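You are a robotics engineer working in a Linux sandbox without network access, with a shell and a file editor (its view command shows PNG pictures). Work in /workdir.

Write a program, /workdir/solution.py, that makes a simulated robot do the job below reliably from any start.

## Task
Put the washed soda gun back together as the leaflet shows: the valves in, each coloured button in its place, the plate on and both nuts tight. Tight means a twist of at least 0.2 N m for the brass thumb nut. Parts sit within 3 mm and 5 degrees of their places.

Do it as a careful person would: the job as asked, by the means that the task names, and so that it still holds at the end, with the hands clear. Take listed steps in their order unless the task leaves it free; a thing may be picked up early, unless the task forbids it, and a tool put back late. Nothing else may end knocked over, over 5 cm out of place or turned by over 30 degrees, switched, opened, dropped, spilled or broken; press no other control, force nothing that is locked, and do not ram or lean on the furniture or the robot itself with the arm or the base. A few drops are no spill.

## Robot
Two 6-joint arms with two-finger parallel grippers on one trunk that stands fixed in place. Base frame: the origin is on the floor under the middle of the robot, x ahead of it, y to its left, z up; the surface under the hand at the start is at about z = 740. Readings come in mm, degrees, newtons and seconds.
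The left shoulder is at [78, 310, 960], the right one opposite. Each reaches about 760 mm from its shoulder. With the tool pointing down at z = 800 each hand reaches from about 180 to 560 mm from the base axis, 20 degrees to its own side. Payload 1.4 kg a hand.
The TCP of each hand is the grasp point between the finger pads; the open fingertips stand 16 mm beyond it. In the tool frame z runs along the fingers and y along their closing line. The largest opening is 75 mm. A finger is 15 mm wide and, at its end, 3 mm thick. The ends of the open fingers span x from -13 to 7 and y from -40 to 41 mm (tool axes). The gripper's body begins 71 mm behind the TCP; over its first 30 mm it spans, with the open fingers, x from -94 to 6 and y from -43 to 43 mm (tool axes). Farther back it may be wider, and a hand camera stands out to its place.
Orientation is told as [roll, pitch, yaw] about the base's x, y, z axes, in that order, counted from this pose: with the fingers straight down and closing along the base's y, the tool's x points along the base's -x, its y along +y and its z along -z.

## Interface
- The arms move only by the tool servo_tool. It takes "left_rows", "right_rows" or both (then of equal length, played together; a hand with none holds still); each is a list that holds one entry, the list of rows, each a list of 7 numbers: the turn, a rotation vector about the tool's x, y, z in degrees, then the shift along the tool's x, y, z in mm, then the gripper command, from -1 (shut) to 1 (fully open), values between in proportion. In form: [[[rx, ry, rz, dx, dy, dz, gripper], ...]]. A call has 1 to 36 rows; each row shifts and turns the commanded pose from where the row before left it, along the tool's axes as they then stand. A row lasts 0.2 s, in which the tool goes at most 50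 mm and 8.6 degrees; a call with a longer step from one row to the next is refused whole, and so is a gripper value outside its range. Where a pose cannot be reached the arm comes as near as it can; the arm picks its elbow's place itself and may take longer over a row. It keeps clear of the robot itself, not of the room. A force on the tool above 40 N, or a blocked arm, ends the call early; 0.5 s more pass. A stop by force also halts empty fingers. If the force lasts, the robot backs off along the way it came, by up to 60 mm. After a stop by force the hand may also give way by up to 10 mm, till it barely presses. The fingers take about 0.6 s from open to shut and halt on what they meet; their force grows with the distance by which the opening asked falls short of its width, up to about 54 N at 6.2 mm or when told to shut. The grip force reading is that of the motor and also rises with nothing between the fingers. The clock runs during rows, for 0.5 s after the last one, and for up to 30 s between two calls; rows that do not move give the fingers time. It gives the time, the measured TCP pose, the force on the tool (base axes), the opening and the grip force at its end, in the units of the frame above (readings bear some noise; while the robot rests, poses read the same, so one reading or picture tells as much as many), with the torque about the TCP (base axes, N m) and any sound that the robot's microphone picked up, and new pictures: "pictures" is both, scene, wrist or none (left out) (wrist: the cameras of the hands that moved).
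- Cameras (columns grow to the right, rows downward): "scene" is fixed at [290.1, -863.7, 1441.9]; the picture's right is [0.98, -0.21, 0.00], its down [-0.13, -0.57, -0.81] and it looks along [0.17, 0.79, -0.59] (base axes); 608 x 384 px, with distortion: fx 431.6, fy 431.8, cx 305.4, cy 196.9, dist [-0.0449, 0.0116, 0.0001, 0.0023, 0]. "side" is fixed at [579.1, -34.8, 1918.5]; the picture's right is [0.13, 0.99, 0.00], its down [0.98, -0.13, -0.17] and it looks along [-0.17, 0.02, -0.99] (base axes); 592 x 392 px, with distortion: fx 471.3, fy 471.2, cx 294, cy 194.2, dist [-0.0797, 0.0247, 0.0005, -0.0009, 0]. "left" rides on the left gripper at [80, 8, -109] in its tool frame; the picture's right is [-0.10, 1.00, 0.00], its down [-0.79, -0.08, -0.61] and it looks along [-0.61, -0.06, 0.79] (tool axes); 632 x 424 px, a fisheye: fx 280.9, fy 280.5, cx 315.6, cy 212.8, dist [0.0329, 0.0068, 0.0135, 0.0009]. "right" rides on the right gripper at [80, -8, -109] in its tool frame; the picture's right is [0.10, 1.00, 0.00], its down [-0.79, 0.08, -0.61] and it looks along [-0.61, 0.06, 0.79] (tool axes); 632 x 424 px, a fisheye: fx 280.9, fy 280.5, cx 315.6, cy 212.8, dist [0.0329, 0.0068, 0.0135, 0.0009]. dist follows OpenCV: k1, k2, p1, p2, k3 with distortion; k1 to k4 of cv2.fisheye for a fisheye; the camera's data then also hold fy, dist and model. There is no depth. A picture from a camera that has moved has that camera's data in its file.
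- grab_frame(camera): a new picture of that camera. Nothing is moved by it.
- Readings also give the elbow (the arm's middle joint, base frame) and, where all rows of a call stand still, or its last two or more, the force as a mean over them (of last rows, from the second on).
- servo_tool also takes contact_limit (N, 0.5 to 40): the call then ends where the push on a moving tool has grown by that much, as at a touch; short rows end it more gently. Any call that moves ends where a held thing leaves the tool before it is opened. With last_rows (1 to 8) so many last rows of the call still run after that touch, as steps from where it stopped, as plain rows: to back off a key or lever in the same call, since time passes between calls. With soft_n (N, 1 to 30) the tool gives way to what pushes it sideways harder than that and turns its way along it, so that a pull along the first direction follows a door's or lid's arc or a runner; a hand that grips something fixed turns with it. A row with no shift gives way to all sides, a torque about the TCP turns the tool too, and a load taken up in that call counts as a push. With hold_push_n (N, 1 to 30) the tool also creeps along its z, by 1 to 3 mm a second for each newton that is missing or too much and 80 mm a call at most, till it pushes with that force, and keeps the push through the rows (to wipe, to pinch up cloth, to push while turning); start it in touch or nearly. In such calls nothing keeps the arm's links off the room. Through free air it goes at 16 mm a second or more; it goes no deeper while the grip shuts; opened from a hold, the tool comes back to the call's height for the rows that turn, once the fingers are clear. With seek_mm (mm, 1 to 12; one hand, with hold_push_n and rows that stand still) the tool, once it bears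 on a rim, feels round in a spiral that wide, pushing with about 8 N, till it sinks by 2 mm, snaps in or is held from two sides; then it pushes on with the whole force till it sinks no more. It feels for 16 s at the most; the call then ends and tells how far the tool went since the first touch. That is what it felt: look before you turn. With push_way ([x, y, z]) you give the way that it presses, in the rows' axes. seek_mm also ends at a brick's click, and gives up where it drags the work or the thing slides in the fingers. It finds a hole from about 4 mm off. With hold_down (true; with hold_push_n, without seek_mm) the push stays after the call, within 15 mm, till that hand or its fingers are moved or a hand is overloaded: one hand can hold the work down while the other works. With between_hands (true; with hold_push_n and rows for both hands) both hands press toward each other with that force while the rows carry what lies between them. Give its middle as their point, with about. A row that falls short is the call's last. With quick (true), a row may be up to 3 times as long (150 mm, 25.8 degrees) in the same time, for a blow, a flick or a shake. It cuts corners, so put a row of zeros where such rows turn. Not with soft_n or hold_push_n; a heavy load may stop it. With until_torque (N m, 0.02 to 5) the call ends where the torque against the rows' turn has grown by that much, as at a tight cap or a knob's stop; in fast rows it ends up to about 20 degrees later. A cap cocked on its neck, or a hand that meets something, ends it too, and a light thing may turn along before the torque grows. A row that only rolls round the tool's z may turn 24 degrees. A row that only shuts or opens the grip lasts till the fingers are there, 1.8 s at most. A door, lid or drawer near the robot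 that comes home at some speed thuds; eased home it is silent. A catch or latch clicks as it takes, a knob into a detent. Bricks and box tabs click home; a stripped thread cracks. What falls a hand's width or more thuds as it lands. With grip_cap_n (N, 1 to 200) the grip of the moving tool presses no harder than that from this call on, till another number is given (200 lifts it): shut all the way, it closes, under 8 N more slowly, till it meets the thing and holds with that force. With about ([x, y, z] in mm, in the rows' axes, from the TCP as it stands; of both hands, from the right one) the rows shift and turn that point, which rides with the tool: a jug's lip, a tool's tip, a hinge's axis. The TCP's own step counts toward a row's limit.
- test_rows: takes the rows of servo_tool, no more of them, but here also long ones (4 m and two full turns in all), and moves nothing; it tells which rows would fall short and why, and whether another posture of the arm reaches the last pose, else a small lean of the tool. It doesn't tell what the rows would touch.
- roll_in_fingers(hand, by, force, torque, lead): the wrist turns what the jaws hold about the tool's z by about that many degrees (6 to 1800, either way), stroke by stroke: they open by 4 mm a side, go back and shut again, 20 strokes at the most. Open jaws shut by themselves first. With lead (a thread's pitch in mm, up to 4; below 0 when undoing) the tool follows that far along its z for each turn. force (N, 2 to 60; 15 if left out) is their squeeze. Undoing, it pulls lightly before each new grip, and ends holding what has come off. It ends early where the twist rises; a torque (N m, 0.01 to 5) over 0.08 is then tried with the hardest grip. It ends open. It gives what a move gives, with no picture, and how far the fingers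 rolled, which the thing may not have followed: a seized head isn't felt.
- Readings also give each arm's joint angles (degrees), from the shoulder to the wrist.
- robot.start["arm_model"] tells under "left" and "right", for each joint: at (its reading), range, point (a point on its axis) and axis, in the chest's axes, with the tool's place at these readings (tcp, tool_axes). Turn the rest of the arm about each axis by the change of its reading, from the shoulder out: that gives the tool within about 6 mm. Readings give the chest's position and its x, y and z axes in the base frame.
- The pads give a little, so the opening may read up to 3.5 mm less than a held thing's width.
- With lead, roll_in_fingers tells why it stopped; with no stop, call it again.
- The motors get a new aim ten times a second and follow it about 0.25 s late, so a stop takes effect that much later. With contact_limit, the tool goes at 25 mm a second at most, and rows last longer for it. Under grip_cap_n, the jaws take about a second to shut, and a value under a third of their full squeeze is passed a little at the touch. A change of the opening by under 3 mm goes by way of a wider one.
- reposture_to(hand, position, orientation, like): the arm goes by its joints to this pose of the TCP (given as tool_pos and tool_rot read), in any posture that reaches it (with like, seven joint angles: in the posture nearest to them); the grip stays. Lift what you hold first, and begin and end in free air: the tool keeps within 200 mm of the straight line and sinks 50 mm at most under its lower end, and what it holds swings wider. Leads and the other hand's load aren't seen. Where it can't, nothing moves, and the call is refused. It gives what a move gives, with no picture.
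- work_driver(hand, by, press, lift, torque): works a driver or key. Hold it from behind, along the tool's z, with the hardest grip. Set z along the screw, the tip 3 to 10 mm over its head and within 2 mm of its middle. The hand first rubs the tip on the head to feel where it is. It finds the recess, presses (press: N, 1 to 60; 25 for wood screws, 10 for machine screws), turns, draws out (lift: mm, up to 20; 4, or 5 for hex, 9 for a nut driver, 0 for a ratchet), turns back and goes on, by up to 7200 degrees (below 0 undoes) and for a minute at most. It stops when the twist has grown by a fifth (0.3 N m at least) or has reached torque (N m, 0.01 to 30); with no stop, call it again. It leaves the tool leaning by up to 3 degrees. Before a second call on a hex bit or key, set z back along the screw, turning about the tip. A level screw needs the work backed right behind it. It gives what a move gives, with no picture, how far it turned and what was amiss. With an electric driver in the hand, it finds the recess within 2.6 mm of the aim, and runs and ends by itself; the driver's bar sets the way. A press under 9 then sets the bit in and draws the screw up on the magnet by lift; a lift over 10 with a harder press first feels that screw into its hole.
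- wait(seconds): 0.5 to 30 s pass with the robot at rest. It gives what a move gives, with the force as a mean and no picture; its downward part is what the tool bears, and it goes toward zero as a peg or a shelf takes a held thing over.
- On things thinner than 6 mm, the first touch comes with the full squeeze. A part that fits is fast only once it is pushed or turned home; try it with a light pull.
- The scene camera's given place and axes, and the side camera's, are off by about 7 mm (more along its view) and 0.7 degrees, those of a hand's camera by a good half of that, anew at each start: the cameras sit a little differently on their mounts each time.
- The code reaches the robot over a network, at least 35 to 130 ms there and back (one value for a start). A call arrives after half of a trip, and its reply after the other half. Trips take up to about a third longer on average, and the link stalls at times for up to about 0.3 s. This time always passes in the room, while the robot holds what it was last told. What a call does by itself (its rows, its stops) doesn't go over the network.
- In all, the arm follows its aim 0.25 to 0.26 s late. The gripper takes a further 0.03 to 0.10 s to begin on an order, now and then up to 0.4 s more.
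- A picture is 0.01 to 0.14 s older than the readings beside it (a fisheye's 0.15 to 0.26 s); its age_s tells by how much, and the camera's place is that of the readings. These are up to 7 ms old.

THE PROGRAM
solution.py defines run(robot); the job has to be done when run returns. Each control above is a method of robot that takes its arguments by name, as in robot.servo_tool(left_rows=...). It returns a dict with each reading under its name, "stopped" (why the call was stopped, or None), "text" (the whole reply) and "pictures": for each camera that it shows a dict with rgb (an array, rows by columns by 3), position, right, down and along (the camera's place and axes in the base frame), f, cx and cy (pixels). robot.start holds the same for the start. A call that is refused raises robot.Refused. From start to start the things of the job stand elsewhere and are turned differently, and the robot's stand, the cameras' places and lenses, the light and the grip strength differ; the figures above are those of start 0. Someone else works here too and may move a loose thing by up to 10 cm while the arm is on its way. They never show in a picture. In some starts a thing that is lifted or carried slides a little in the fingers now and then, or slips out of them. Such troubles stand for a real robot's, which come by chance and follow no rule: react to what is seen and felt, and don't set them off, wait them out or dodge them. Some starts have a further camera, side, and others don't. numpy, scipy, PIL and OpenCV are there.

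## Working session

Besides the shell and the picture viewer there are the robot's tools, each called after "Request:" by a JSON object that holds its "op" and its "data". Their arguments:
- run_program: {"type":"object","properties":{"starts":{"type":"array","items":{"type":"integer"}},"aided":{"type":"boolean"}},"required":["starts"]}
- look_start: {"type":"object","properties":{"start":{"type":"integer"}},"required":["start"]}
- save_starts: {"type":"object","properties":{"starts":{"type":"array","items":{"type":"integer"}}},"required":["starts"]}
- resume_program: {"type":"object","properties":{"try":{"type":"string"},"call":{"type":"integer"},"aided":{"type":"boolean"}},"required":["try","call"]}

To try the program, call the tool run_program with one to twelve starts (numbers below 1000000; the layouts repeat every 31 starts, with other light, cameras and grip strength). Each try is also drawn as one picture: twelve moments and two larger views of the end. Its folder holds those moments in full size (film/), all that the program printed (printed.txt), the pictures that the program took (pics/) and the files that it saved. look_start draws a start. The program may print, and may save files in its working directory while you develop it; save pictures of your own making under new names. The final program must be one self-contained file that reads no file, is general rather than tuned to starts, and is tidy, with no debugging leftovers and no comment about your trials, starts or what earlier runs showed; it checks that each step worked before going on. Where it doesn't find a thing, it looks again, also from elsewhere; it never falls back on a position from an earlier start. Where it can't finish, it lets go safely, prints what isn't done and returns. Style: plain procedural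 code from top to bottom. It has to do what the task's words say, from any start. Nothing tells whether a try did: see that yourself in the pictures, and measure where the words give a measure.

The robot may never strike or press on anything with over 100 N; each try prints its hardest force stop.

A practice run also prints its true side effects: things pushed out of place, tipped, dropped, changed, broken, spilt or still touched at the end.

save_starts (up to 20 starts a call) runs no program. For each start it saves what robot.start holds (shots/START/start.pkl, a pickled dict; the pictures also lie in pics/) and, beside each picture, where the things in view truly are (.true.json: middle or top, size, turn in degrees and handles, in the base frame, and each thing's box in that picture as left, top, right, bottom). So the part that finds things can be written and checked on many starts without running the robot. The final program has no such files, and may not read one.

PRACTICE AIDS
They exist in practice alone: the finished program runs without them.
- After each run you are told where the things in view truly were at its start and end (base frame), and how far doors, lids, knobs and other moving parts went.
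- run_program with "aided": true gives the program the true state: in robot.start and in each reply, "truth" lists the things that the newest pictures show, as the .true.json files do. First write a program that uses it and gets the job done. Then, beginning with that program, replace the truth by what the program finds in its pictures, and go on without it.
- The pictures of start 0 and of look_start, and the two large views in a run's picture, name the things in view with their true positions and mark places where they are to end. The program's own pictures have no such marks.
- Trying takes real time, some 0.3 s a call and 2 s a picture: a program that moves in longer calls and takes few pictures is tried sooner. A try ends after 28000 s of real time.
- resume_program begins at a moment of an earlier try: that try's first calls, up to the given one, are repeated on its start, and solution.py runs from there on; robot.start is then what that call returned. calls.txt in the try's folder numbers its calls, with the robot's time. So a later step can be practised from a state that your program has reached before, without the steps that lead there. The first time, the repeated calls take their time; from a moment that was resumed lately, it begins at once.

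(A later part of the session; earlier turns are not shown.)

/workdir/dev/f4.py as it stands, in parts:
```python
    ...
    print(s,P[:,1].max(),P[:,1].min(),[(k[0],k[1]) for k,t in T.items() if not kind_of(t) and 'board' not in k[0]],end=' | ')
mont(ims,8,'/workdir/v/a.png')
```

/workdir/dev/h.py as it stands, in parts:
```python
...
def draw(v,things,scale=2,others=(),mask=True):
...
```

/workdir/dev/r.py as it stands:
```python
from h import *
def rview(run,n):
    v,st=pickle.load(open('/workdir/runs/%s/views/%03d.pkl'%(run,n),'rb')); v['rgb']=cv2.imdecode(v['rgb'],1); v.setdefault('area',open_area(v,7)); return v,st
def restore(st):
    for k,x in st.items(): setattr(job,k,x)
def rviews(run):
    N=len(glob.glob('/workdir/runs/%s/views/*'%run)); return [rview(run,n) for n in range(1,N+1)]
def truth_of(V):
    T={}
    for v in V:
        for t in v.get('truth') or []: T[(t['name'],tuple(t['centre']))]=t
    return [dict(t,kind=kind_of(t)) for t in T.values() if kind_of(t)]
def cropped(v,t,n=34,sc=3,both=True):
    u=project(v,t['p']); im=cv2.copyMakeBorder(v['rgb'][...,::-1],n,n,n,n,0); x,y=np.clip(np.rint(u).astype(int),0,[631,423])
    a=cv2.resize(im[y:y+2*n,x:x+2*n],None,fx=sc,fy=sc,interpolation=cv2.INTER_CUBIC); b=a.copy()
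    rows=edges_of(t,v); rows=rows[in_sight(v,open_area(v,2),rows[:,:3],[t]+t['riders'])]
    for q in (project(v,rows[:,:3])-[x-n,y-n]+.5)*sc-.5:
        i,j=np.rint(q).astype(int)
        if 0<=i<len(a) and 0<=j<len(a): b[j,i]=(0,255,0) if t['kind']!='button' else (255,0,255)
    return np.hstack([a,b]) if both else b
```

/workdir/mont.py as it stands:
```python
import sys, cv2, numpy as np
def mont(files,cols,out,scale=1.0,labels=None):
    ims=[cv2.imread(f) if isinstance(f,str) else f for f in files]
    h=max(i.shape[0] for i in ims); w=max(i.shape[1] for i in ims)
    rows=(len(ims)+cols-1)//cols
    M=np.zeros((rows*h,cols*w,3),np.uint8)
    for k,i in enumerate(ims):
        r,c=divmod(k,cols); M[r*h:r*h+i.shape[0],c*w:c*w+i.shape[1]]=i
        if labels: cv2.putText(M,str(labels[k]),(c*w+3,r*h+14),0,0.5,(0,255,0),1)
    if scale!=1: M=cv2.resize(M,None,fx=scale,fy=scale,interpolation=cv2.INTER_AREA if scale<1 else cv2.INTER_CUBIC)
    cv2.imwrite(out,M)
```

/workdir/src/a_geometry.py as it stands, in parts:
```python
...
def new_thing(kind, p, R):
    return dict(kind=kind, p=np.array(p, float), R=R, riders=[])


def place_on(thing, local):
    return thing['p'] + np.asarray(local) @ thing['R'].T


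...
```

```bash
cd /workdir; W=200 ./lg 025_start0 440 470; echo; W=200 ./lg 025_start1 388 402; echo;  W=200 ./lg 025_start9 378 405
```

```text
v86 441/79 gun [409.66 17.57 840.36] moved [-0.35 0.7 0.19] tilt 0.83 0.79
v86 441/79 held [-0.12 -0.1 16.89] axis [-0.23 0. -0.97] moved [-0.14 -0.07 0.04] False at [423.2 16.2 849.5] ('brown ', [419.0, 13.0, 848.0], 'tilt', 2, 'yaw', 70.0)
v86 441/79 off seat [0.44 0.43] over entry -9.15 tilt 0.26 yaw 150.11
v86 441/79 home 3 amiss 0.8 along 0.26
v87 444/79 gun [409.66 17.25 840.48] moved [-0.01 -0.31 0.13] tilt 0.83 0.69
v87 444/79 seated [-0.16 -0.18 -0.56] 0.57 0.64 ('brown ', [419.0, 13.0, 847.0], 'tilt', 0, 'yaw', 70.0) ('soda g', [403.0, -13.0, 805.0], 'tilt', 0, 'yaw', -96.0)
v87 444/79 STEP plate
v87 444/80 FIT plate None [355.16 218.96 761.67] left -89.52 10.0
v88 453/80 plate [355.47 217.69 762.02] 0.78 ('button', [353.0, 215.0, 761.0], 'tilt', 0, 'yaw', -90.0)
v88 456/80 lower miss [-0.62 -0.75 2.56] had [1.86 -0.26 -0.68]
v88 458/80 lower miss [-1.1 -0.37 0.76] had [1.64 -0.52 0.22]
v89 459/80 plate [354.31 218.17 762.03] 0.71 ('button', [351.0, 216.0, 761.0], 'tilt', 0, 'yaw', -90.0)
v89 459/80 take miss [-2.64 -0.69 0.48]
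v90 464/80 held [1.48 0.16 12.71] axis [-0.17 -0. -0.98] moved [-0.18 0.16 0.01] 0.72 at [354.93 218.79 798.38] ('button', [352.0, 216.0, 797.0], 'tilt', 0, 'yaw', -89.0)
v91 468/81 gun [409.15 15.96 839.27] moved [-0.51 -1.29 -1.21] tilt 0.72 0.18
v91 468/81 PRINT plate: the gun is not where it was
v91 469/81 set down inf [354.31 218.17 762.03] 0.25

v78 390/71 gun [439.06 -16.2 840.32] moved [-0.79 0.47 0.15] tilt 0.22 0.52
v78 390/72 seated [-0.03 0.05 -0.17] 0.48 0.49 ('brown ', [435.0, -10.0, 847.0], 'tilt', 0, 'yaw', -165.0) ('soda g', [462.0, 6.0, 805.0], 'tilt', 0, 'yaw', 59.0)
v78 390/72 STEP plate
v78 390/72 FIT plate None [390.78 155.46 761.83] left -90.08 15.0
v79 394/72 plate [390.86 155.7 761.89] 0.74 ('button', [400.0, 155.0, 761.0], 'tilt', 0, 'yaw', -90.0)
v79 396/72 lower miss [-0.2 -0.57 1.06] had [0.55 0.55 -0.28]
v80 397/72 plate [391.6 154.35 762.58] 0.72 ('button', [400.0, 155.0, 761.0], 'tilt', 0, 'yaw', -90.0)
v80 397/72 take miss [0.35 -2.61 1.33]
v81 401/72 held [-0.57 -0.03 12.78] axis [-0.25 -0. -0.97] moved [-0.16 -0.03 -0.06] 0.72 at [390.7 155.12 798.15] ('button', [399.0, 155.0, 797.0], 'tilt', 0, 'yaw', -90.0)
v81 401/72 PRINT plate: the plate sits badly in the fingers

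v83 380/65 gun [457.29 105.15 840.38] moved [0.05 -0.41 0.36] tilt 0.81 0.67
v83 380/65 seated [-0.03 -0.02 -0.6] 0.55 0.6 ('brown ', [470.0, 94.0, 847.0], 'tilt', 0, 'yaw', -179.0) ('soda g', [445.0, 77.0, 805.0], 'tilt', 0, 'yaw', -119.0)
v83 380/65 STEP plate
v83 380/65 FIT plate None [297.03 209.41 765.18] left -89.89 5.0
v84 390/65 plate [297.67 205.37 763.77] 0.64 ('button', [300.0, 205.0, 761.0], 'tilt', 0, 'yaw', -90.0)
v84 392/66 lower miss [2.07 -0.44 1.15] had [0.13 0.94 -0.04]
v85 393/66 plate [298.05 204.43 762.89] 0.64 ('button', [300.0, 205.0, 761.0], 'tilt', 0, 'yaw', -90.0)
v85 393/66 take miss [2.46 -1.37 0.16]
v86 397/66 held [-0.49 -0.12 13.55] axis [-0.08 0.01 -1.] moved [-1.1 -0.12 0.61] 0.72 at [298.74 203.32 798.42] ('button', [300.0, 203.0, 797.0], 'tilt', 0, 'yaw', -92.0)
v87 404/66 gun [456.31 103.57 839.91] moved [-0.98 -1.57 -0.46] tilt 0.99 0.13
v87 404/66 PRINT plate: the gun is not where it was
v87 404/66 set down inf [298.05 204.43 762.89] 0.08
```

```bash
cd /workdir/dev; sed -n 1,60p h.py; cat > s2.py <<'EOF'
from r import *
# s2.py run:n run:n ... whole views with things drawn
ims=[]
for a in sys.argv[1:]:
    run,n=a.split(':'); n=int(n)
    v,st=rview(run,n)
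    try: st2=rview(run,n+1)[1]
    except Exception: st2=st
    restore(st); aim(v); T=list(st['loose'])+[st['gun'],st['board']]
    if st['held']: T.append(new_thing(st['held']['kind'],place_on(v,st['grip']['p']),v['R']@st['grip']['R']))
    im=draw(v,T,1,mask=False) if os.environ.get('RAW') is None else v['rgb'][...,::-1].copy()
    cv2.putText(im,a,(2,14),0,.5,(0,0,255)); ims.append(im)
mont(ims,2,'/workdir/v/a.png')
EOF
rm -f ../v/a.png; python s2.py 025_start0:90 025_start0:91 025_start9:87 025_start1:81
```

```text
import sys, glob, pickle, json, time; sys.path.insert(0,'/workdir/dev'); sys.path.insert(0,'/workdir')
for f in sorted(glob.glob('/workdir/src/[a-f]_*.py')): exec(compile(open(f).read(),f,'exec'))
from mont import mont
import t as tt
np.set_printoptions(precision=2,suppress=True,linewidth=170)
cv2.setNumThreads(1)
def reset(start):
    job.offsets={h:np.zeros(6) for h in HANDS}; job.mount={}
    for h in HANDS:
        pic=start['pictures'][h]; p,R=tool_pose(h,read_joints(start,h))
        job.mount[h]=dict(p=(pic['position']-p)@R,R=R.T@turn(turn_of(np.array([pic['right'],pic['down'],pic['along']]).T)))
def load(s):
    D=tt.data(s); reset(D[0][1]); V=[]
    for h,r,p in D:
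        v=new_view(h,r); v['tag']=r.get('tag'); v['width']-=2*(v['width']<1); V.append(v)
    return V
def draw(v,things,scale=2,others=(),mask=True):
    im=cv2.resize(v['rgb'][...,::-1],None,fx=scale,fy=scale,interpolation=cv2.INTER_CUBIC)
    B=[o for t in [*things,*others] for o in [t]+t['riders'] if o['kind'] in SOLIDS]
    for t in things:
        rows=edges_of(t,v)
        if t['kind']!='fingers': rows=rows[in_sight(v,open_area(v,2),rows[:,:3],B)]
        if not len(rows): continue
        for u in project(v,rows[:,:3]):
            x,y=np.rint((u+.5)*scale-.5).astype(int)
            if 0<=x<im.shape[1] and 0<=y<im.shape[0]: im[y:y+1+(scale<3),x:x+1+(scale<3)]=(0,255,0) if t['kind']!='button' else (255,0,255)
    if mask: cv2.drawContours(im,cv2.findContours(cv2.resize(open_area(v),None,fx=scale,fy=scale,interpolation=0),1,1)[0],-1,(0,0,255),1)
    return im
def fingers_in(v): return new_thing('fingers',v['eye'],v['R'])
def kind_of(t): return 'valve' if 'valve' in t['name'] else 'nut' if 'nut' in t['name'] else 'button' if 'gun button' in t['name'] else 'plate' if 'plate' in t['name'] else 'gun' if 'body' in t['name'] else None
def booted(s):
    D=tt.data(s); (board,plate,gun,shift),job.offsets,job.mount,V=pickle.load(open('/tmp/boot%d.pkl'%s,'rb'))
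    for v,(h,r,p) in zip(V,D): v['rgb']=p['rgb']; v['level']=new_view(h,r)['level']
    T=tt.truth(s); tp=[t for t in T if 'plate' in t['name']][0]
    R=about(Z,(bearing(plate['R'][:,0])-tp['yaw']+90)%180-90)
    parts=[dict(t,kind=kind_of(t),p=(np.array(t['centre'])-np.r_[tp['centre'][:2],761.5])@R.T+plate['p']) for t in T if kind_of(t) in RIMS]
    return V,board,plate,gun,parts
VERB='-v' in sys.argv
def trace(*a):
    if VERB: print('   ',*[round(float(x),2) if isinstance(x,(float,np.floating)) else x for x in a])
def true_near(*a): return NoneTraceback (most recent call last):
  File "/workdir/dev/s2.py", line 11, in <module>
    im=draw(v,T,1,mask=False) if os.environ.get('RAW') is None else v['rgb'][...,::-1].copy()
                                 ^^
NameError: name 'os' is not defined. Did you forget to import 'os'?
```

View /workdir/v/a.png

```text
The path /workdir/v/a.png does not exist. Please provide a valid path.
```

```bash
cd /workdir/dev; sed -i 's/^import sys, glob/import os, sys, glob/' h.py; rm -f ../v/a.png; python s2.py 025_start0:90 025_start0:91 025_start9:87 025_start1:81
```

```text
(no output)
```

View /workdir/v/a.png

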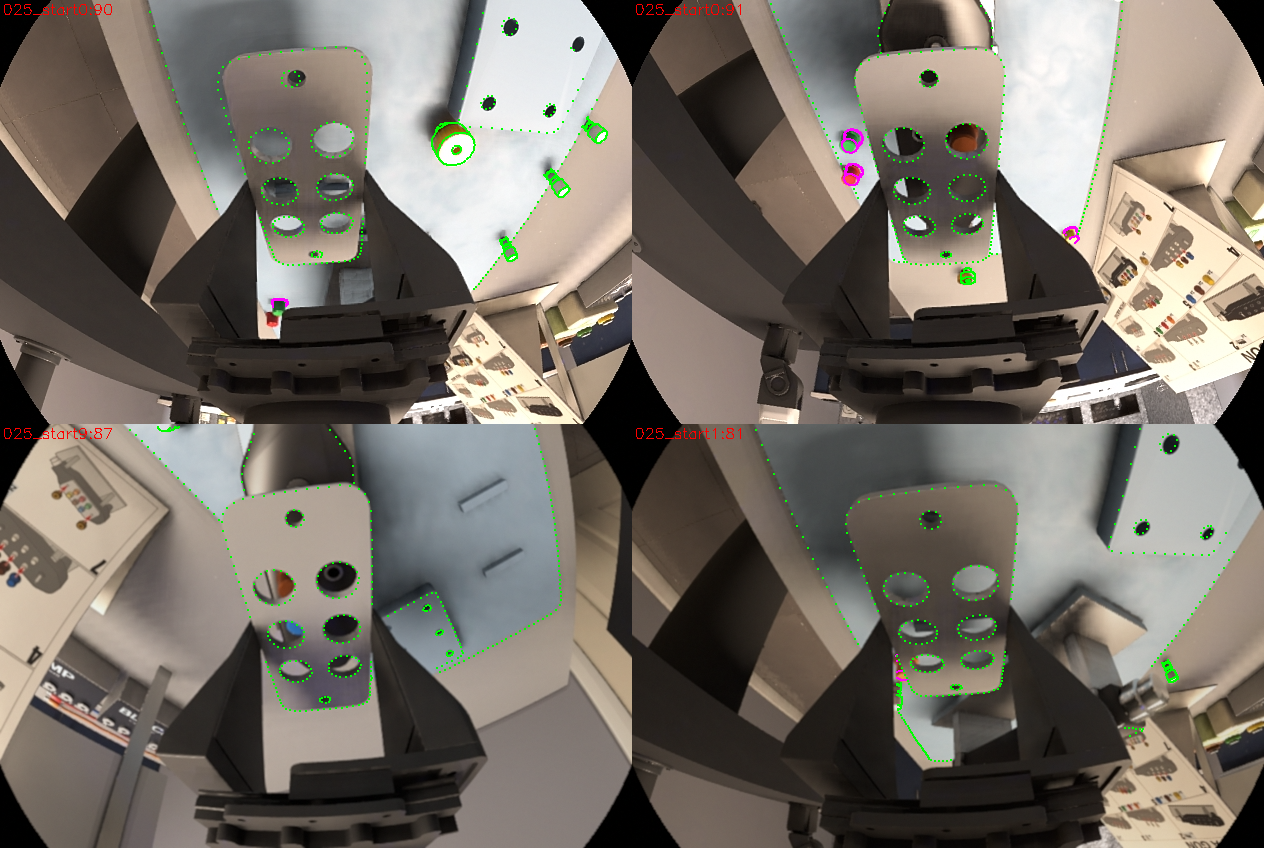

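```bash
cd /workdir; for s in 0 1 2 11 12 15; do echo "== $s"; grep -E "stroke|tight" runs/025_start$s/log.txt | awk '/strokes/{print; next} /stroke /{printf "%s:%d(%.2f) ", $1, $3, $7; next} {print}' | cut -c1-900; done; W=200 ./lg 025_start0 569 610 XXX
```

```text
== 0
569/90 STEP tightening nut 1
569/90 strokes left 5 [  50. -120.]
636/91:-170(0.05) 703/92:-171(0.04) 769/92:-171(0.04) 836/92:-170(0.05) 857/92:-172(0.06) 924/93:-169(0.05) 990/93:-170(0.02) 1007/93:-163(0.02) 1023/93:-163(0.02) 1040/93:-163(0.02) 1059/94:-163(0.02) 1076/94:-163(0.02) 1121/94:-153(0.41) 1125/94 tight ('brass ', [413.0, 72.0, 857.0], 'tilt', 0, 'yaw', -158.0)
== 1
521/87 STEP tightening nut 1
521/87 strokes right 5 [120. -50.]
585/88:-170(0.05) 653/88:-170(0.06) 720/88:-170(0.04) 788/89:-170(0.04) 854/89:-171(0.04) 921/90:-171(0.06) 988/90:-170(0.04) 1054/90:-169(0.03) 1124/91:-169(0.05) 1190/91:-169(0.03) 1254/92:-170(0.04) 1322/92:-172(0.02) 1366/92:-110(0.38) 1370/92 tight ('brass ', [417.0, -66.0, 857.0], 'tilt', 0, 'yaw', 155.0)
== 2
719/111 STEP tightening nut 1
719/111 strokes left 5 [  60. -110.]
788/112:-170(0.04) 806/112:-164(0.04) 876/112:-169(0.05) 942/113:-169(0.01) 1010/113:-170(0.06) 1078/113:-170(0.03) 1143/114:-170(0.04) 1210/114:-171(0.04) 1280/115:-169(0.03) 1350/115:-172(0.06) 1418/115:-169(0.04) 1486/116:-168(0.04) 1504/116:-158(0.04) 1561/116:-171(0.00) 1588/116 PRINT tightening nut 1: stopped in row 2 (left hand): the held thing left the tool; the commanded pose is now the measured one
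1610/120 STEP tightening nut 1
1610/120 strokes left 5 [  60. -110.]
1658/121:-170(0.02) 1717/121:-171(0.02) 1766/121:-171(0.02) 1826/122:-171(-0.00) 1880/122:-171(0.01) 1934/122:-172(0.02) 1984/122:-170(0.04) 2036/123:-173(0.02) 2085/123:-170(0.01) 2134/123:-172(0.02) 2182/124:-170(0.03) 2234/124:-170(0.02) 2281/124:-169(0.01) 2306/124 PRINT tightening nut 1: stopped in row 2 (left hand): the held thing left the tool; the commanded pose is now the measured one
== 11
521/82 STEP tightening nut 1
521/82 strokes right 5 [110. -50.]
584/82:-163(0.03) 642/83:-163(0.04) 707/83:-162(0.04) 769/83:-162(0.04) 835/84:-164(0.03) 894/84:-162(0.03) 954/85:-161(0.07) 1017/85:-163(0.02) 1081/85:-163(0.04) 1098/85:-156(0.04) 1163/86:-164(0.03) 1184/86:-161(0.03) 1250/86:-162(0.04) 1267/86:-154(0.04) 1283/86:-156(0.04) 1284/86 PRINT tightening nut 1: stopped in row 1 (right hand): the held thing left the tool; the commanded pose is now the measured one
1440/109 STEP tightening nut 1
1440/109 strokes right 5 [120. -50.]
1461/110:-32(0.46) 1465/110 tight ('brass ', [415.0, -72.0, 857.0], 'tilt', 0, 'yaw', 3.0)
== 12
528/81 STEP tightening nut 1
528/81 strokes right 5 [120. -50.]
590/82:-169(0.06) 658/82:-169(0.02) 727/83:-171(0.04) 791/83:-170(0.03) 860/83:-170(0.01) 926/84:-169(0.05) 991/84:-170(0.06) 1057/85:-169(0.03) 1118/85:-170(0.02) 1184/85:-170(0.04) 1251/86:-171(0.03) 1319/86:-171(0.05) 1369/87:-118(0.42) 1373/87 tight ('brass ', [372.0, -49.0, 857.0], 'tilt', 1, 'yaw', -67.0)
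== 15
686/83 STEP tightening nut 1
686/83 strokes left 10 [  40. -110.]
702/84:-149(0.00) 717/84:-149(0.00) 732/84:-149(0.00) 747/84:-149(0.00) 763/84:-149(0.00) 781/84:-149(0.00) 798/84:-148(0.00) 814/84:-149(0.00) 842/84:-155(0.05) 858/84:-149(0.05) 873/84:-149(0.05) 890/84:-149(0.05) 905/84:-149(0.05) 931/85:-157(0.04) 947/85:-146(0.04) 992/85:-156(0.02) 1008/85:-26(0.49) 1013/85 tight ('brass ', [440.0, 14.0, 857.0], 'tilt', 0, 'yaw', -125.0)
v 569/90 . 224 r 6 [411. 70.3 913.5] off [-1.5 -1.6 -4.2] F [-1.8, -0.6, -0.2] Mz 0.01 w 34.8 
v111 569/90 gun [409.23 17.39 839.7] moved [-0.31 0.15 -0.54] tilt 0.84 0.66
v111 569/90 seated [-0.04 -0.02 -0.05] 0.7 0.68 ('brass ', [413.0, 72.0, 863.0], 'tilt', 0, 'yaw', -158.0) ('soda g', [403.0, -13.0, 805.0], 'tilt', 0, 'yaw', -96.0)
v111 569/90 STEP tightening nut 1
v111 569/90 strokes left 5 [50. -120.]
v111 574/90 . 225 r 19 [300.4 -411. 1019.3] off [4.2 -0.9 -0.1] F [2.4, -0.2, -0.5] Mz -0.04 w 34.8 
v111 577/91 . 226 l 13 [411.6 73.9 918.1] off [-3.6 -1.2 2.5] F [-0.7, 0.9, 0.0] Mz -0.01 w 38.3 
v112 577/91 gun [410.89 17.85 838.67] moved [1.66 0.46 -1.03] tilt 0.57 0.66
v112 580/91 . 227 l 8 [417.7 75.7 878.2] off [0.4 1.7 5.8] F [-3.0, 2.0, 0.4] Mz -0.02 w 38.3 
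v112 580/91 lower miss [-0.6 0.46 -1.04] had [2.68 -0.95 1.22]
v112 581/91 . 228 l 2 [416.5 75.6 877.7] off [-0.8 1.6 5.3] F [-1.0, 0.9, 0.7] Mz 0.03 w 24.5 
v112 582/91 . 229 l 23 [417. 76.4 878.2] off [0.5 1.1 1.] F [0.4, 0.1, 2.3] Mz -0.01 w 24.5 stopped in row 4 (left hand): the torque grew by the amount asked; the commanded pose is now the measured on
v112 583/91 . 230 l 2 [416.6 76.5 877.9] off [-0.6 0.3 0.7] F [-2.6, 2.1, -0.8] Mz 0.07 w 24.5 
v112 584/91 . 231 l 2 [416.7 76.3 877.9] off [-0.5 0.1 0.8] F [-1.6, 0.5, 0.4] Mz 0.05 w 24.5 
v112 585/91 . 232 l 2 [416.7 76.4 877.9] off [-0.6 0.3 0.7] F [-2.3, 1.5, -0.3] Mz 0.06 w 24.5 
v112 586/91 . 233 l 2 [416.8 76.2 877.9] off [-0.5 0.1 0.7] F [-2.8, 0.9, 0.1] Mz 0.06 w 24.5 
v112 587/91 . 234 l 2 [416.8 76.2 877.9] off [-0.5 0.2 0.7] F [-1.9, 2.1, -0.7] Mz 0.03 w 24.5 
v112 588/91 . 235 l 2 [416.8 75.9 878.] off [-0.4 -0.1 0.8] F [1.6, -1.0, 1.1] Mz 0.05 w 24.5 
v112 589/91 . 236 l 2 [416.8 76.4 877.6] off [-0.5 0.4 0.5] F [-4.3, 1.9, -1.6] Mz 0.06 w 24.5 
v112 590/91 . 237 l 2 [416.8 76.3 877.8] off [-0.5 0.4 0.7] F [-1.0, 1.2, -0.7] Mz 0.07 w 24.3 
v112 591/91 . 238 l 2 [416.6 76. 877.8] off [-0.7 0.1 0.6] F [-2.9, 1.8, -0.8] Mz 0.05 w 24.3 
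v112 592/91 . 239 l 2 [416.9 76.2 877.8] off [-0.4 0.3 0.6] F [-1.7, -0.6, -0.9] Mz 0.02 w 24.3 
v112 593/91 . 240 l 2 [417. 76.2 877.8] off [-0.3 0.3 0.6] F [-2.9, 1.0, -1.3] Mz 0.06 w 24.3 
v112 594/91 . 241 l 2 [416.9 76.1 877.8] off [-0.4 0.2 0.6] F [-1.9, 0.6, -1.1] Mz 0.03 w 24.3 
v112 595/91 . 242 l 2 [417. 75.9 877.8] off [-0.3 0. 0.7] F [1.2, -0.1, 1.0] Mz 0.09 w 24.3 
v112 596/91 . 243 l 2 [416.9 75.9 877.7] off [-0.4 0.1 0.5] F [-1.5, 0.6, 0.2] Mz 0.06 w 24.3 
v112 597/91 . 244 l 2 [417. 75.9 877.7] off [-0.3 0.1 0.5] F [-3.4, 1.9, -0.7] Mz 0.03 w 24.3 
v112 598/91 . 245 l 2 [416.8 75.6 877.7] off [-0.5 -0.2 0.5] F [-1.5, 0.1, -0.2] Mz 0.08 w 24.3 
v112 599/91 . 246 l 2 [416.8 75.6 877.8] off [-0.6 -0.1 0.6] F [-1.4, 0.0, 0.6] Mz 0.05 w 24.3 
v112 600/91 . 247 l 2 [416.8 75.5 877.8] off [-0.5 -0.2 0.6] F [-3.1, 2.3, -1.0] Mz 0.03 w 24.3 
v112 601/91 . 248 l 2 [417.1 75.2 877.7] off [-0.2 -0.5 0.5] F [-0.3, 1.2, -0.4] Mz 0.05 w 24.3 
v112 602/91 . 249 l 2 [417.1 75.4 877.6] off [-0.2 -0.2 0.5] F [-3.3, 0.8, 0.0] Mz 0.03 w 24.3 
v112 603/91 . 250 l 2 [417.2 75.4 877.7] off [-0.1 -0.2 0.6] F [-0.3, -0.9, 0.9] Mz 0.07 w 24.3 
v112 604/91 . 251 l 2 [417.1 75.2 877.7] off [-0.2 -0.4 0.6] F [0.9, -0.3, 1.5] Mz 0.05 w 24.3 
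v112 605/91 . 252 l 2 [417.3 75.5 877.6] off [-0. -0. 0.4] F [-1.7, 0.3, 0.1] Mz 0.07 w 24.3 
v112 606/91 . 253 l 2 [417. 75. 877.7] off [-0.3 -0.5 0.5] F [1.3, 0.6, 1.1] Mz 0.06 w 24.3 
v112 607/91 . 254 l 2 [417. 75. 877.6] off [-0.3 -0.5 0.4] F [-1.7, 0.5, 0.9] Mz 0.07 w 24.3 
v112 608/91 . 255 l 2 [417. 74.9 877.8] off [-0.3 -0.6 0.6] F [1.8, -0.2, 1.0] Mz 0.06 w 24.3 
v112 608/91 . 256 l 2 [417. 75. 877.7] off [-0.2 -0.5 0.5] F [1.0, -1.4, 1.5] Mz 0.02 w 24.3 
v112 610/91 . 257 l 2 [417. 75. 877.7] off [-0.2 -0.4 0.5] F [-0.3, 0.9, 1.9] Mz 0.08 w 24.3 
v112 610/91 . 258 l 2 [417.1 74.9 877.9] off [-0.1 -0.5 0.7] F [2.5, -2.0, 1.2] Mz 0.04 w 24.3 
```

```bash
cd /workdir; W=210 ./lg 025_start2 461 516 | grep -v spot; W=210 ./lg 025_start2 612 722 | grep -v "spot\|share"
```

```text
v86 461/86 gun [452.02 60.61 839.53] moved [0.04 0.24 -0.] tilt 1.27 0.68
v86 461/86 seated [0.01 -0.06 -0.45] 0.61 0.63 ('blue g', [443.0, 87.0, 847.0], 'tilt', 0, 'yaw', -161.0) ('soda g', [460.0, 32.0, 805.0], 'tilt', 0, 'yaw', -59.0)
v86 461/86 STEP brown button
v86 461/86 FIT button brown [430.35 -139.88 758.46] right 23.97 25.0
v87 469/87 sight button [430.54 -140.36 758.28] moved [0.18 -0.48 -0.19] tilt 0.01 0.59 reverse 0.25 ('brown ', [420.0, -147.0, 758.0], 'tilt', 0, 'yaw', 87.0)
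v87 471/87 lower miss [0.37 0.45 -0.23] had [0.69 -0.53 0.01]
v88 472/87 sight button [431.6 -141.1 758.32] moved [1.07 -0.74 0.04] tilt 0.01 0.39 reverse 0.07 ('brown ', [420.0, -147.0, 758.0], 'tilt', 0, 'yaw', 87.0)
v88 472/87 take miss [1.84 -0.39 -0.66]
v89 476/88 held scores 0.28 0.29 0.6 10.0
v89 476/88 held [2.11 0.04 16.46] axis [-0.41 -0. -0.91] moved [-0.65 0.04 -0.27] 0.28 at [433.08 -139.69 796.54] ('brown ', [422.0, -146.0, 796.0], 'tilt', 1, 'yaw', 87.0)
v90 480/88 gun [452.28 62.96 839.3] moved [0.26 2.35 -0.23] tilt 1.53 0.66
v90 480/88 held scores 0.37 0.37 0.06 10.0
v90 480/88 held [1.96 0.06 16.56] axis [-0.4 0. -0.92] moved [-0.15 0.01 0.09] 0.37 at [464.85 68.69 891.32] ('brown ', [459.0, 62.0, 890.0], 'tilt', 2, 'yaw', 104.0)
v90 483/88 lower miss [0.93 3.32 5.25] had [0.82 -0.37 -0.07]
v90 486/88 lower miss [0.3 2.77 -1.21] had [1.14 0.79 1.33]
v91 487/88 gun [452.69 62.04 839.44] moved [0.41 -0.92 0.14] tilt 1.77 0.65
v91 487/88 held [1.8 0.07 16.6] axis [-0.39 0. -0.92] moved [-0.16 0.01 0.05] False at [464.58 69.94 871.36] ('brown ', [458.0, 63.0, 870.0], 'tilt', 2, 'yaw', 104.0)
v91 487/88 off seat [-8.42 0.09] over entry 13.85 tilt 0.61 yaw 99.98
v91 490/88 put 0 arm miss [-0.9 0.71 -2.54]
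v92 491/88 gun [453.78 62. 839.75] moved [1.09 -0.04 0.31] tilt 1.67 0.53
v92 491/88 held [1.71 0.04 16.64] axis [-0.39 0. -0.92] moved [-0.09 -0.03 0.03] False at [465.51 69.32 851.28] ('brown ', [458.0, 63.0, 850.0], 'tilt', 3, 'yaw', 104.0)
v92 491/88 off seat [-0.21 -0.1] over entry -6.55 tilt 0.76 yaw 99.74
v93 493/88 gun [453.34 62.55 839.43] moved [-0.44 0.55 -0.32] tilt 1.73 0.63
v93 493/88 held [1.67 0.02 16.68] axis [-0.39 0. -0.92] moved [-0.03 -0.02 0.04] False at [464.94 70.09 849.79] ('brown ', [458.0, 63.0, 849.0], 'tilt', 3, 'yaw', 104.0)
v93 493/88 off seat [0.19 0.19] over entry -7.71 tilt 0.59 yaw 99.79
v93 493/88 home 3 amiss 0.38 along -0.88
v94 496/89 gun [453.49 59.83 837.59] moved [0.15 -2.72 -1.84] tilt 1.79 0.06
v94 496/89 PRINT brown button: the gun is not where it was
v96 509/90 gun share 0.36 ends 0.25
v96 509/90 gun share 0.2 ends 0.09
v96 509/90 gun share 0.36 ends 0.27
v96 509/91 gun share 0.21 ends 0.1
v96 509/91 fit gun [0.49 0.25 0.5 0.26] [451.73 61.12 838.3] -57.72 ('soda g', [460.0, 32.0, 805.0], 'tilt', 0, 'yaw', -59.0)
v97 514/91 board moved [-0.33 2.13 0.] [-0.01 0. 0.22] 0.4
v97 514/93 gun cost 1.31 barred 0 options 0
v97 514/93 STEP brown button
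v97 514/93 PRINT brown button: the button is not in sight
v116 612/100 plate [393.22 314.6 761.74] 0.74 ('button', [393.0, 307.0, 761.0], 'tilt', 0, 'yaw', -89.0)
v116 612/100 STEP nut 1
v116 612/101 FIT nut None [362.56 -62.58 760.9] left -45.18 10.0
v117 620/102 sight nut [365.7 -64.53 760.99] moved [3.15 -1.94 0.08] tilt 0.0 0.71 reverse 0.36 ('brass ', [356.0, -64.0, 761.0], 'tilt', 0, 'yaw', 163.0)
v117 622/102 lower miss [0.15 -0.87 -0.89] had [5.53 0.36 1.39]
v118 623/102 sight nut [365.82 -67.3 761.27] moved [0.11 -2.78 0.28] tilt 0.01 0.49 reverse 0.17 ('brass ', [356.0, -64.0, 761.0], 'tilt', 0, 'yaw', 163.0)
v118 623/102 take miss [3.43 -5.69 3.36]
v118 626/102 lower miss [0.14 0. -1.19] had [5.58 0.06 1.08]
v119 627/102 sight nut [366.16 -66.23 761.6] moved [0.35 1.07 0.33] tilt 0.01 0.5 reverse 0.15 ('brass ', [356.0, -64.0, 761.0], 'tilt', 0, 'yaw', 163.0)
v119 627/102 take miss [5.3 -2.09 4.5]
v119 630/102 lower miss [-0.41 0.75 -0.44] had [5.63 0.06 0.66]
v120 630/102 sight nut [365.84 -66.22 761.91] moved [-0.32 0.01 0.32] tilt 0.01 0.51 reverse 0.16 ('brass ', [356.0, -64.0, 761.0], 'tilt', 0, 'yaw', 163.0)
v120 630/102 take miss [2.98 -2.64 4.94]
v120 633/102 lower miss [0.04 -1.18 0.92] had [5.49 0.32 0.51]
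v121 634/102 sight nut [365.64 -66.09 762.23] moved [-0.2 0.12 0.31] tilt 0.0 0.47 reverse 0.16 ('brass ', [356.0, -64.0, 761.0], 'tilt', 0, 'yaw', 163.0)
v121 634/102 take miss [3.27 -2.11 5.32]
v122 638/103 held scores 0.34 0.34 0.3 0.0
v122 638/103 held [-2.49 0.13 11.51] axis [-0.18 -0. -0.98] moved [0.19 0.13 -0.04] 0.34 at [361.89 -63.71 795.13] ('brass ', [352.0, -63.0, 794.0], 'tilt', 1, 'yaw', 163.0)
v123 642/103 gun [452.31 61.68 839.76] moved [0.63 1.03 0.28] tilt 0.27 0.4
v123 642/103 held scores 0.41 0.42 0.48 0.0
v123 642/103 held [-2.34 -0.14 11.39] axis [-0.18 -0. -0.98] moved [0.15 -0.27 -0.13] 0.41 at [418.85 109.27 895.69] ('brass ', [411.0, 104.0, 897.0], 'tilt', 0, 'yaw', -179.0)
v123 644/103 lower miss [0.55 -0.08 0.73] had [5.5 -0.09 0.83]
v124 645/103 gun [452.49 59.46 839.63] moved [0.18 -2.21 -0.12] tilt 0.11 0.24
v124 645/103 PRINT nut 1: the gun is not where it was
v124 647/103 set down 2.35 [500. 240. 760.89] 0.47
v125 652/104 lower miss [0.85 -0.37 -0.22] had [5.69 -0.12 1.09]
v126 658/104 sight nut [498.3 240.26 760.77] moved [-1.42 0.26 -0.06] tilt 0.01 0.75 reverse 0.33 ('brass ', [496.0, 233.0, 761.0], 'tilt', 0, 'yaw', -150.0)
v128 669/106 fit gun [0.81 0.34 0.83 0.34] [450.7 61.63 840.69] -57.76 ('soda g', [460.0, 32.0, 805.0], 'tilt', 0, 'yaw', -59.0)
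v129 677/106 board moved [-0.34 0.52 -0.] [-0.01 0. 0.11] 0.66
v129 677/108 gun cost 1.3 barred 0 options 0
v129 677/108 STEP nut 1
v129 677/108 FIT nut None [498.93 301.88 760.8] left 4.55 10.0
v130 682/109 sight nut [497.36 300.16 760.65] moved [-1.57 -1.72 -0.15] tilt 0.02 0.82 reverse 0.38 ('brass ', [497.0, 293.0, 761.0], 'tilt', 0, 'yaw', 84.0)
v130 684/109 lower miss [-0.89 1.25 -2.05] had [5.99 -0.25 1.01]
v130 687/109 lower miss [-0.69 0.76 -1.47] had [5.68 0.18 0.29]
v131 688/109 sight nut [498.41 300.74 760.63] moved [1.04 0.58 -0.02] tilt 0.04 0.71 reverse 0.28 ('brass ', [497.0, 293.0, 761.0], 'tilt', 0, 'yaw', 84.0)
v131 688/109 take miss [7.87 1.16 3.58]
v131 691/109 lower miss [-0.82 0.69 -1.45] had [5.44 0.45 -0.22]
v132 692/109 sight nut [498.26 300.77 760.49] moved [-0.15 0.03 -0.14] tilt 0.07 0.73 reverse 0.31 ('brass ', [497.0, 293.0, 761.0], 'tilt', 0, 'yaw', 84.0)
v132 692/109 take miss [5.37 0.28 2.47]
v132 694/109 lower miss [0.83 0.09 -1.13] had [5.15 0.69 -0.72]
v133 695/109 sight nut [498.62 300.75 760.36] moved [0.36 -0.02 -0.14] tilt 0.09 0.69 reverse 0.32 ('brass ', [497.0, 293.0, 761.0], 'tilt', 0, 'yaw', 84.0)
v133 695/109 take miss [8.72 -0.41 3.]
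v133 698/109 lower miss [0.3 -0.06 -0.06] had [5.44 0.72 -1.12]
v134 699/110 sight nut [498.85 300.68 760.19] moved [0.23 -0.08 -0.17] tilt 0.11 0.66 reverse 0.27 ('brass ', [497.0, 293.0, 761.0], 'tilt', 0, 'yaw', 84.0)
v134 699/110 take miss [8.43 -0.11 5.32]
v135 703/110 held scores 0.47 0.47 0.18 0.0
v135 703/110 held [-6.24 -0.08 13.61] axis [-0.19 -0. -0.98] moved [-0.14 -0.08 0.02] 0.47 at [493.15 300.74 795.88] ('brass ', [492.0, 293.0, 796.0], 'tilt', 0, 'yaw', 84.0)
v136 706/110 gun [451.12 61.98 840.61] moved [0.42 0.35 -0.08] tilt 0.65 0.45
v136 706/110 held scores 0.44 0.44 0.18 0.0
v136 706/110 held [-6.14 -0.06 13.61] axis [-0.19 -0. -0.98] moved [0.11 0.02 0.] 0.44 at [415.64 110.71 897.6] ('brass ', [410.0, 105.0, 897.0], 'tilt', 1, 'yaw', 50.0)
v136 709/110 lower miss [1.46 0.13 1.95] had [5.55 0.7 -1.14]
v137 710/110 gun [452.45 61.14 841.38] moved [1.33 -0.84 0.77] tilt 0.76 0.27
v137 710/110 held [-6.16 -0.13 13.54] axis [-0.19 -0. -0.98] moved [-0.02 -0.07 -0.07] False at [412.69 113.28 875.45] ('brass ', [408.0, 109.0, 875.0], 'tilt', 1, 'yaw', 50.0)
v137 710/110 off seat [7.34 -1.14] over entry 0.7 tilt 1.32 yaw 29.3
v137 713/110 put 0 arm miss [0.25 0.49 0.83]
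v138 714/111 gun [451.44 59.75 839.96] moved [-1.01 -1.39 -1.42] tilt 0.81 0.53
v138 714/111 held [-6.22 -0.13 13.62] axis [-0.21 -0. -0.98] moved [-0.06 0. 0.08] False at [421.47 109.44 864.22] ('brass ', [416.0, 106.0, 863.0], 'tilt', 0, 'yaw', 49.0)
v138 714/111 off seat [0.05 -0.03] over entry -9.05 tilt 0.58 yaw 31.05
v139 716/111 gun [452.21 59.39 838.65] moved [0.77 -0.36 -1.31] tilt 0.95 0.56
v139 716/111 held [-6.22 -0.17 13.71] axis [-0.22 -0. -0.97] moved [-0. -0.04 0.09] False at [421.6 109.43 863.95] ('brass ', [416.0, 106.0, 863.0], 'tilt', 0, 'yaw', 49.0)
v139 716/111 off seat [0.53 -0.09] over entry -7.86 tilt 0.8 yaw 31.07
v139 716/111 home 3 amiss 0.3 along -0.51
v140 719/111 gun [452.97 59.72 837.77] moved [0.76 0.33 -0.88] tilt 1.0 0.63
v140 719/111 seated [0.06 -0.03 -0.15] 0.77 0.58 ('brass ', [416.0, 106.0, 863.0], 'tilt', 0, 'yaw', 49.0) ('soda g', [460.0, 32.0, 805.0], 'tilt', 0, 'yaw', -59.0)
v140 719/111 STEP tightening nut 1
v140 719/111 strokes left 5 [60. -110.]
```

```bash
cd /workdir; W=150 ./lg 025_start2 1484 1590 XXX | awk 'NR<22 || NR%4==0' | cut -c6-; echo; W=150 ./lg 025_start11 1262 1290 XXX | cut -c6-;  W=150 ./lg 025_start11 1440 1470 XXX | cut -c6-
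```

```text
4/116 . 934 l 2 [421.7 111.7 869.] off [-0.2 -0.6 -2.5] F [0.0, -1.3, 0.0] Mz 0.02 w 24.5 
5/116 . 935 l 2 [421.7 111.8 868.9] off [-0.1 -0.5 -2.6] F [0.2, -1.9, 0.5] Mz 0.04 w 24.5 
6/116 . 936 l 2 [421.5 111.5 869.] off [-0.3 -0.9 -2.5] F [0.7, -1.2, -0.3] Mz 0.04 w 24.5 
6/116 stroke -168.47 turned 2036.45 twist 0.04
7/116 . 937 l 1 [421.5 111.9 868.9] off [-0.3 -0.5 -2.6] F [0.1, 0.7, -1.0] Mz -0.01 w 24.5 
8/116 . 938 l 2 [421.4 111.9 869.2] off [-0.4 -0.5 -2.3] F [0.2, 0.2, 0.2] Mz -0.01 w 37.5 
3/116 . 939 l 24 [421.7 111.2 887.5] off [-0.6 -2.2 -4.] F [2.7, -1.0, -0.3] Mz -0.04 w 37.5 
6/116 . 940 l 8 [420.2 113.9 869.8] off [0.4 1.8 4.6] F [-2.6, 2.0, -0.2] Mz 0.02 w 37.5 
6/116 lower miss [2.12 -0.49 1.24] had [0. 0. 0.]
7/116 . 941 l 2 [421. 112.4 868.6] off [1.2 0.3 3.4] F [-1.2, 0.7, -0.4] Mz 0.03 w 24.1 
4/116 . 942 l 23 [421.4 110.3 869.2] off [-0.5 -2.1 -1.9] F [1.7, -3.0, 1.1] Mz 0.76 w 24.5 
4/116 stroke -158.87 turned 2195.32 twist 0.04
5/116 . 943 l 1 [421. 110.6 869.] off [-1. -1.7 -2.1] F [-1.3, -0.3, -2.8] Mz -0.05 w 24.5 
6/116 . 944 l 2 [421.8 111.8 869.2] off [-0.1 -0.6 -1.8] F [1.2, -0.7, 0.0] Mz -0.01 w 38.4 
1/116 . 945 l 22 [422. 110.6 887.2] off [-0.4 -2.7 -3.8] F [4.5, -1.2, 1.1] Mz -0.03 w 38.4 
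3/116 . 946 l 9 [422. 113.1 871.2] off [1.5 1.1 6.] F [0.3, -0.7, 0.3] Mz 0.0 w 38.4 
3/116 lower miss [0.3 0.33 -0.6] had [0.74 -0.17 0.43]
4/116 . 947 l 2 [421.9 112.9 870.3] off [1.4 0.9 5.1] F [-0.3, 0.3, 2.0] Mz 0.0 w 24.6 
8/116 . 948 l 23 [443.1 115.4 873.5] off [21.3 3.1 3.] F [2.1, -0.1, 0.8] Mz 0.0 w 0.0 stopped in row 9 (left hand): the held thing left the tool
9/116 . 949 l 2 [437.8 114.8 873.5] off [15.2 1.8 2.9] F [2.2, 1.4, -1.7] Mz -0.01 w 0.0 
0/116 . 950 l 2 [437.8 114.4 873.5] off [15.2 1.5 2.9] F [1.9, 1.5, -1.5] Mz 0.02 w 0.0 
3/116 . 953 l 2 [437.6 113.6 873.4] off [15. 0.7 2.8] F [1.1, 0.5, -2.2] Mz 0.04 w 0.0 
7/116 . 957 l 2 [438. 112.1 873.5] off [15.4 -0.7 2.9] F [1.9, 0.9, 0.2] Mz 0.04 w 0.0 
2/116 . 961 l 2 [438. 110.6 873.8] off [15.5 -2. 3.2] F [3.5, -0.6, -0.1] Mz 0.02 w 0.0 
6/116 . 965 l 2 [438. 109.2 873.8] off [15.6 -3.4 3.2] F [3.8, -0.7, 0.4] Mz 0.03 w 0.0 
0/116 . 969 l 2 [437.8 107.8 873.7] off [15.4 -4.6 3.1] F [3.7, -0.9, 0.8] Mz 0.0 w 0.0 
4/116 . 973 l 2 [437.3 107.1 873.8] off [15.1 -5.3 3.3] F [2.8, -1.5, 1.8] Mz 0.04 w 0.0 
8/116 . 977 l 2 [436.3 106.8 874.2] off [14.2 -5.6 3.7] F [3.6, -1.1, 1.5] Mz -0.03 w 0.0 
3/116 . 981 l 2 [435.7 106.3 874.4] off [13.7 -6.1 3.8] F [3.8, -2.7, 1.7] Mz 0.03 w 0.0 
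7/116 . 985 l 2 [434.8 105.5 874.2] off [12.9 -6.9 3.6] F [4.4, -3.5, 1.7] Mz 0.04 w 0.0 
1/116 . 989 l 2 [434.3 105. 873.9] off [12.5 -7.4 3.3] F [3.1, -1.4, 0.1] Mz -0.01 w 0.0 
9/116 . 992 l 24 [417.5 112.3 886.8] off [-4.8 -1. -3.8] F [3.0, -1.5, 0.0] Mz -0.04 w 37.9 
3/116 lower miss [5.07 -0.84 -0.49] had [1.4 -0.27 0.27]
8/116 lower miss [2.15 -0.66 0.32] had [4.1 -0.6 0.49]
3/116 . 1000 l 2 [427.8 116.4 869.1] off [5.3 3.2 -1.5] F [1.2, 0.9, -0.7] Mz 0.1 w 22.2 
8/116 . 1004 l 2 [441.7 118. 870.5] off [19.1 4.9 -0.1] F [0.5, 0.3, -0.5] Mz 0.02 w 0.0 stopped in row 2 (left hand): the held thing left the to

7/86 . 841 r 22 [421.9 -90.8 870.8] off [-0.8 1. -1.] F [3.0, 1.5, 1.7] Mz 0.27 w 24.5 
7/86 stroke -154.98 turned 2265.78 twist 0.04
8/86 . 842 r 1 [421.7 -90.7 870.5] off [-1. 1.1 -1.3] F [1.4, 0.5, 1.2] Mz -0.12 w 24.5 
9/86 . 843 r 2 [422.8 -90.8 870.6] off [0.2 1. -1.2] F [1.6, 1.4, 0.6] Mz -0.02 w 38.3 
4/86 . 844 r 22 [425.3 -93.6 886.] off [3.2 -2.8 -5.8] F [0.5, 0.6, -0.1] Mz 0.01 w 38.3 
6/86 . 845 r 8 [423.6 -91.9 871.2] off [2.1 1.5 5.5] F [-0.1, -0.2, 0.0] Mz 0.0 w 38.3 
6/86 lower miss [-1.52 1.05 0.18] had [-0.4 0.23 0.22]
7/86 . 846 r 2 [423.1 -92.3 869.6] off [1.6 1.2 3.9] F [-1.7, -0.6, 1.3] Mz -0.01 w 24.9 
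3/86 . 847 r 22 [433.9 -103.4 869.1] off [11.2 -11.6 -2.3] F [2.0, -2.1, 2.8] Mz 0.02 w 0.2 
3/86 stroke -156.97 turned 2422.75 twist 0.04
4/86 . 848 r 1 [435.5 -105.3 868.9] off [12.9 -13.4 -2.5] F [0.1, -0.3, -1.0] Mz -0.02 w 0.2 stopped in row 1 (right hand): the held thing left t
4/86 PRINT tightening nut 1: stopped in row 1 (right hand): the held thing left the tool; the commanded pose is now the measured one
5/86 . 849 r 2 [435.3 -104.9 869.] off [-0.2 0.4 0.1] F [-0.2, -0.9, -0.5] Mz -0.01 w 12.2 
7/86 . 850 r 5 [435.1 -104.3 905.2] off [-1.8 -0.2 -8.1] F [1.7, 0.2, -1.3] Mz -0.01 w 12.2 
9/87 . 851 r 8 [419.4 -21.1 953.8] off [-2.1 0.7 -1.9] F [-0.7, -1.0, 0.5] Mz 0.01 w 7.9 
0/107 . 904 l 12 [452.5 306.4 875.7] off [1.4 4.8 0.9] F [0.4, 0.5, 1.1] Mz 0.04 w 8.2 
1440/107 board moved [-0.51 -1.37 -0.] [-0.01 0. 0.11] 0.58
1440/109 gun cost 0.13 barred 0 options 0
1440/109 STEP tightening nut 1
1440/109 strokes right 5 [120. -50.]
1446/109 . 905 l 11 [306.1 388.3 1014.] off [1.2 -0.8 -5.4] F [1.2, 0.0, -0.3] Mz 0.02 w 8.2 
1451/110 . 906 r 22 [415. -78.9 912.9] off [-0.1 -0.4 2.2] F [-1.0, -1.0, -0.2] Mz 0.0 w 38.4 
1451/110 gun [423.7 -20.08 839.34] moved [0.68 0.89 -1.61] tilt 0.49 0.66
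1454/110 . 907 r 8 [416.8 -77.2 872.4] off [-0.4 4.2 6.] F [0.1, -0.3, 0.8] Mz -0.04 w 38.4 
1454/110 lower miss [-1.46 0.01 -0.73] had [2. -1.43 0.68]
1455/110 . 908 r 2 [416. -78.1 871.6] off [-1.3 3.4 5.3] F [-1.1, 0.0, 0.9] Mz -0.05 w 24.3 
1457/110 . 909 r 23 [416. -74.3 872.3] off [-0. 3.8 0.6] F [-0.3, 3.1, 0.9] Mz -0.12 w 24.9 stopped in row 7 (right hand): the torque grew by the
1458/110 . 910 r 2 [416. -74.8 872.2] off [0.4 2.3 0.6] F [2.9, 2.7, 2.4] Mz 0.19 w 24.9 
1459/110 . 911 r 2 [416.1 -74.9 872.3] off [0.4 2.3 0.7] F [2.7, 2.4, 0.6] Mz 0.27 w 24.9 
1460/110 . 912 r 2 [416.2 -75. 872.2] off [0.5 2.1 0.6] F [0.7, -0.3, -0.7] Mz 0.49 w 24.9 
1461/110 . 913 r 2 [416.2 -75.3 872.1] off [0.5 1.8 0.5] F [0.4, -0.3, 0.5] Mz 0.59 w 24.9 
1461/110 stroke -32.3 turned 32.3 twist 0.46
1462/110 . 914 r 1 [416.4 -75.1 872.4] off [0.8 2. 0.8] F [2.3, 2.3, 0.3] Mz -0.09 w 24.7 
1463/110 . 915 r 2 [416.5 -75.2 872.4] off [0.9 1.9 0.8] F [2.0, 0.7, 1.5] Mz -0.01 w 37.5 
1465/110 . 916 r 7 [415.2 -76.3 913.1] off [-2.5 -1.9 -8.6] F [0.6, -0.5, -0.5] Mz 0.02 w 37.5 
1465/110 tight ('brass ', [415.0, -72.0, 857.0], 'tilt', 0, 'yaw', 3.0)
1469/110 . 917 r 17 [300.7 -410.4 1018.9] off [4.5 -0.3 -0.5] F [2.0, -1.2, 1.5] Mz 0.03 w 37.5 
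```

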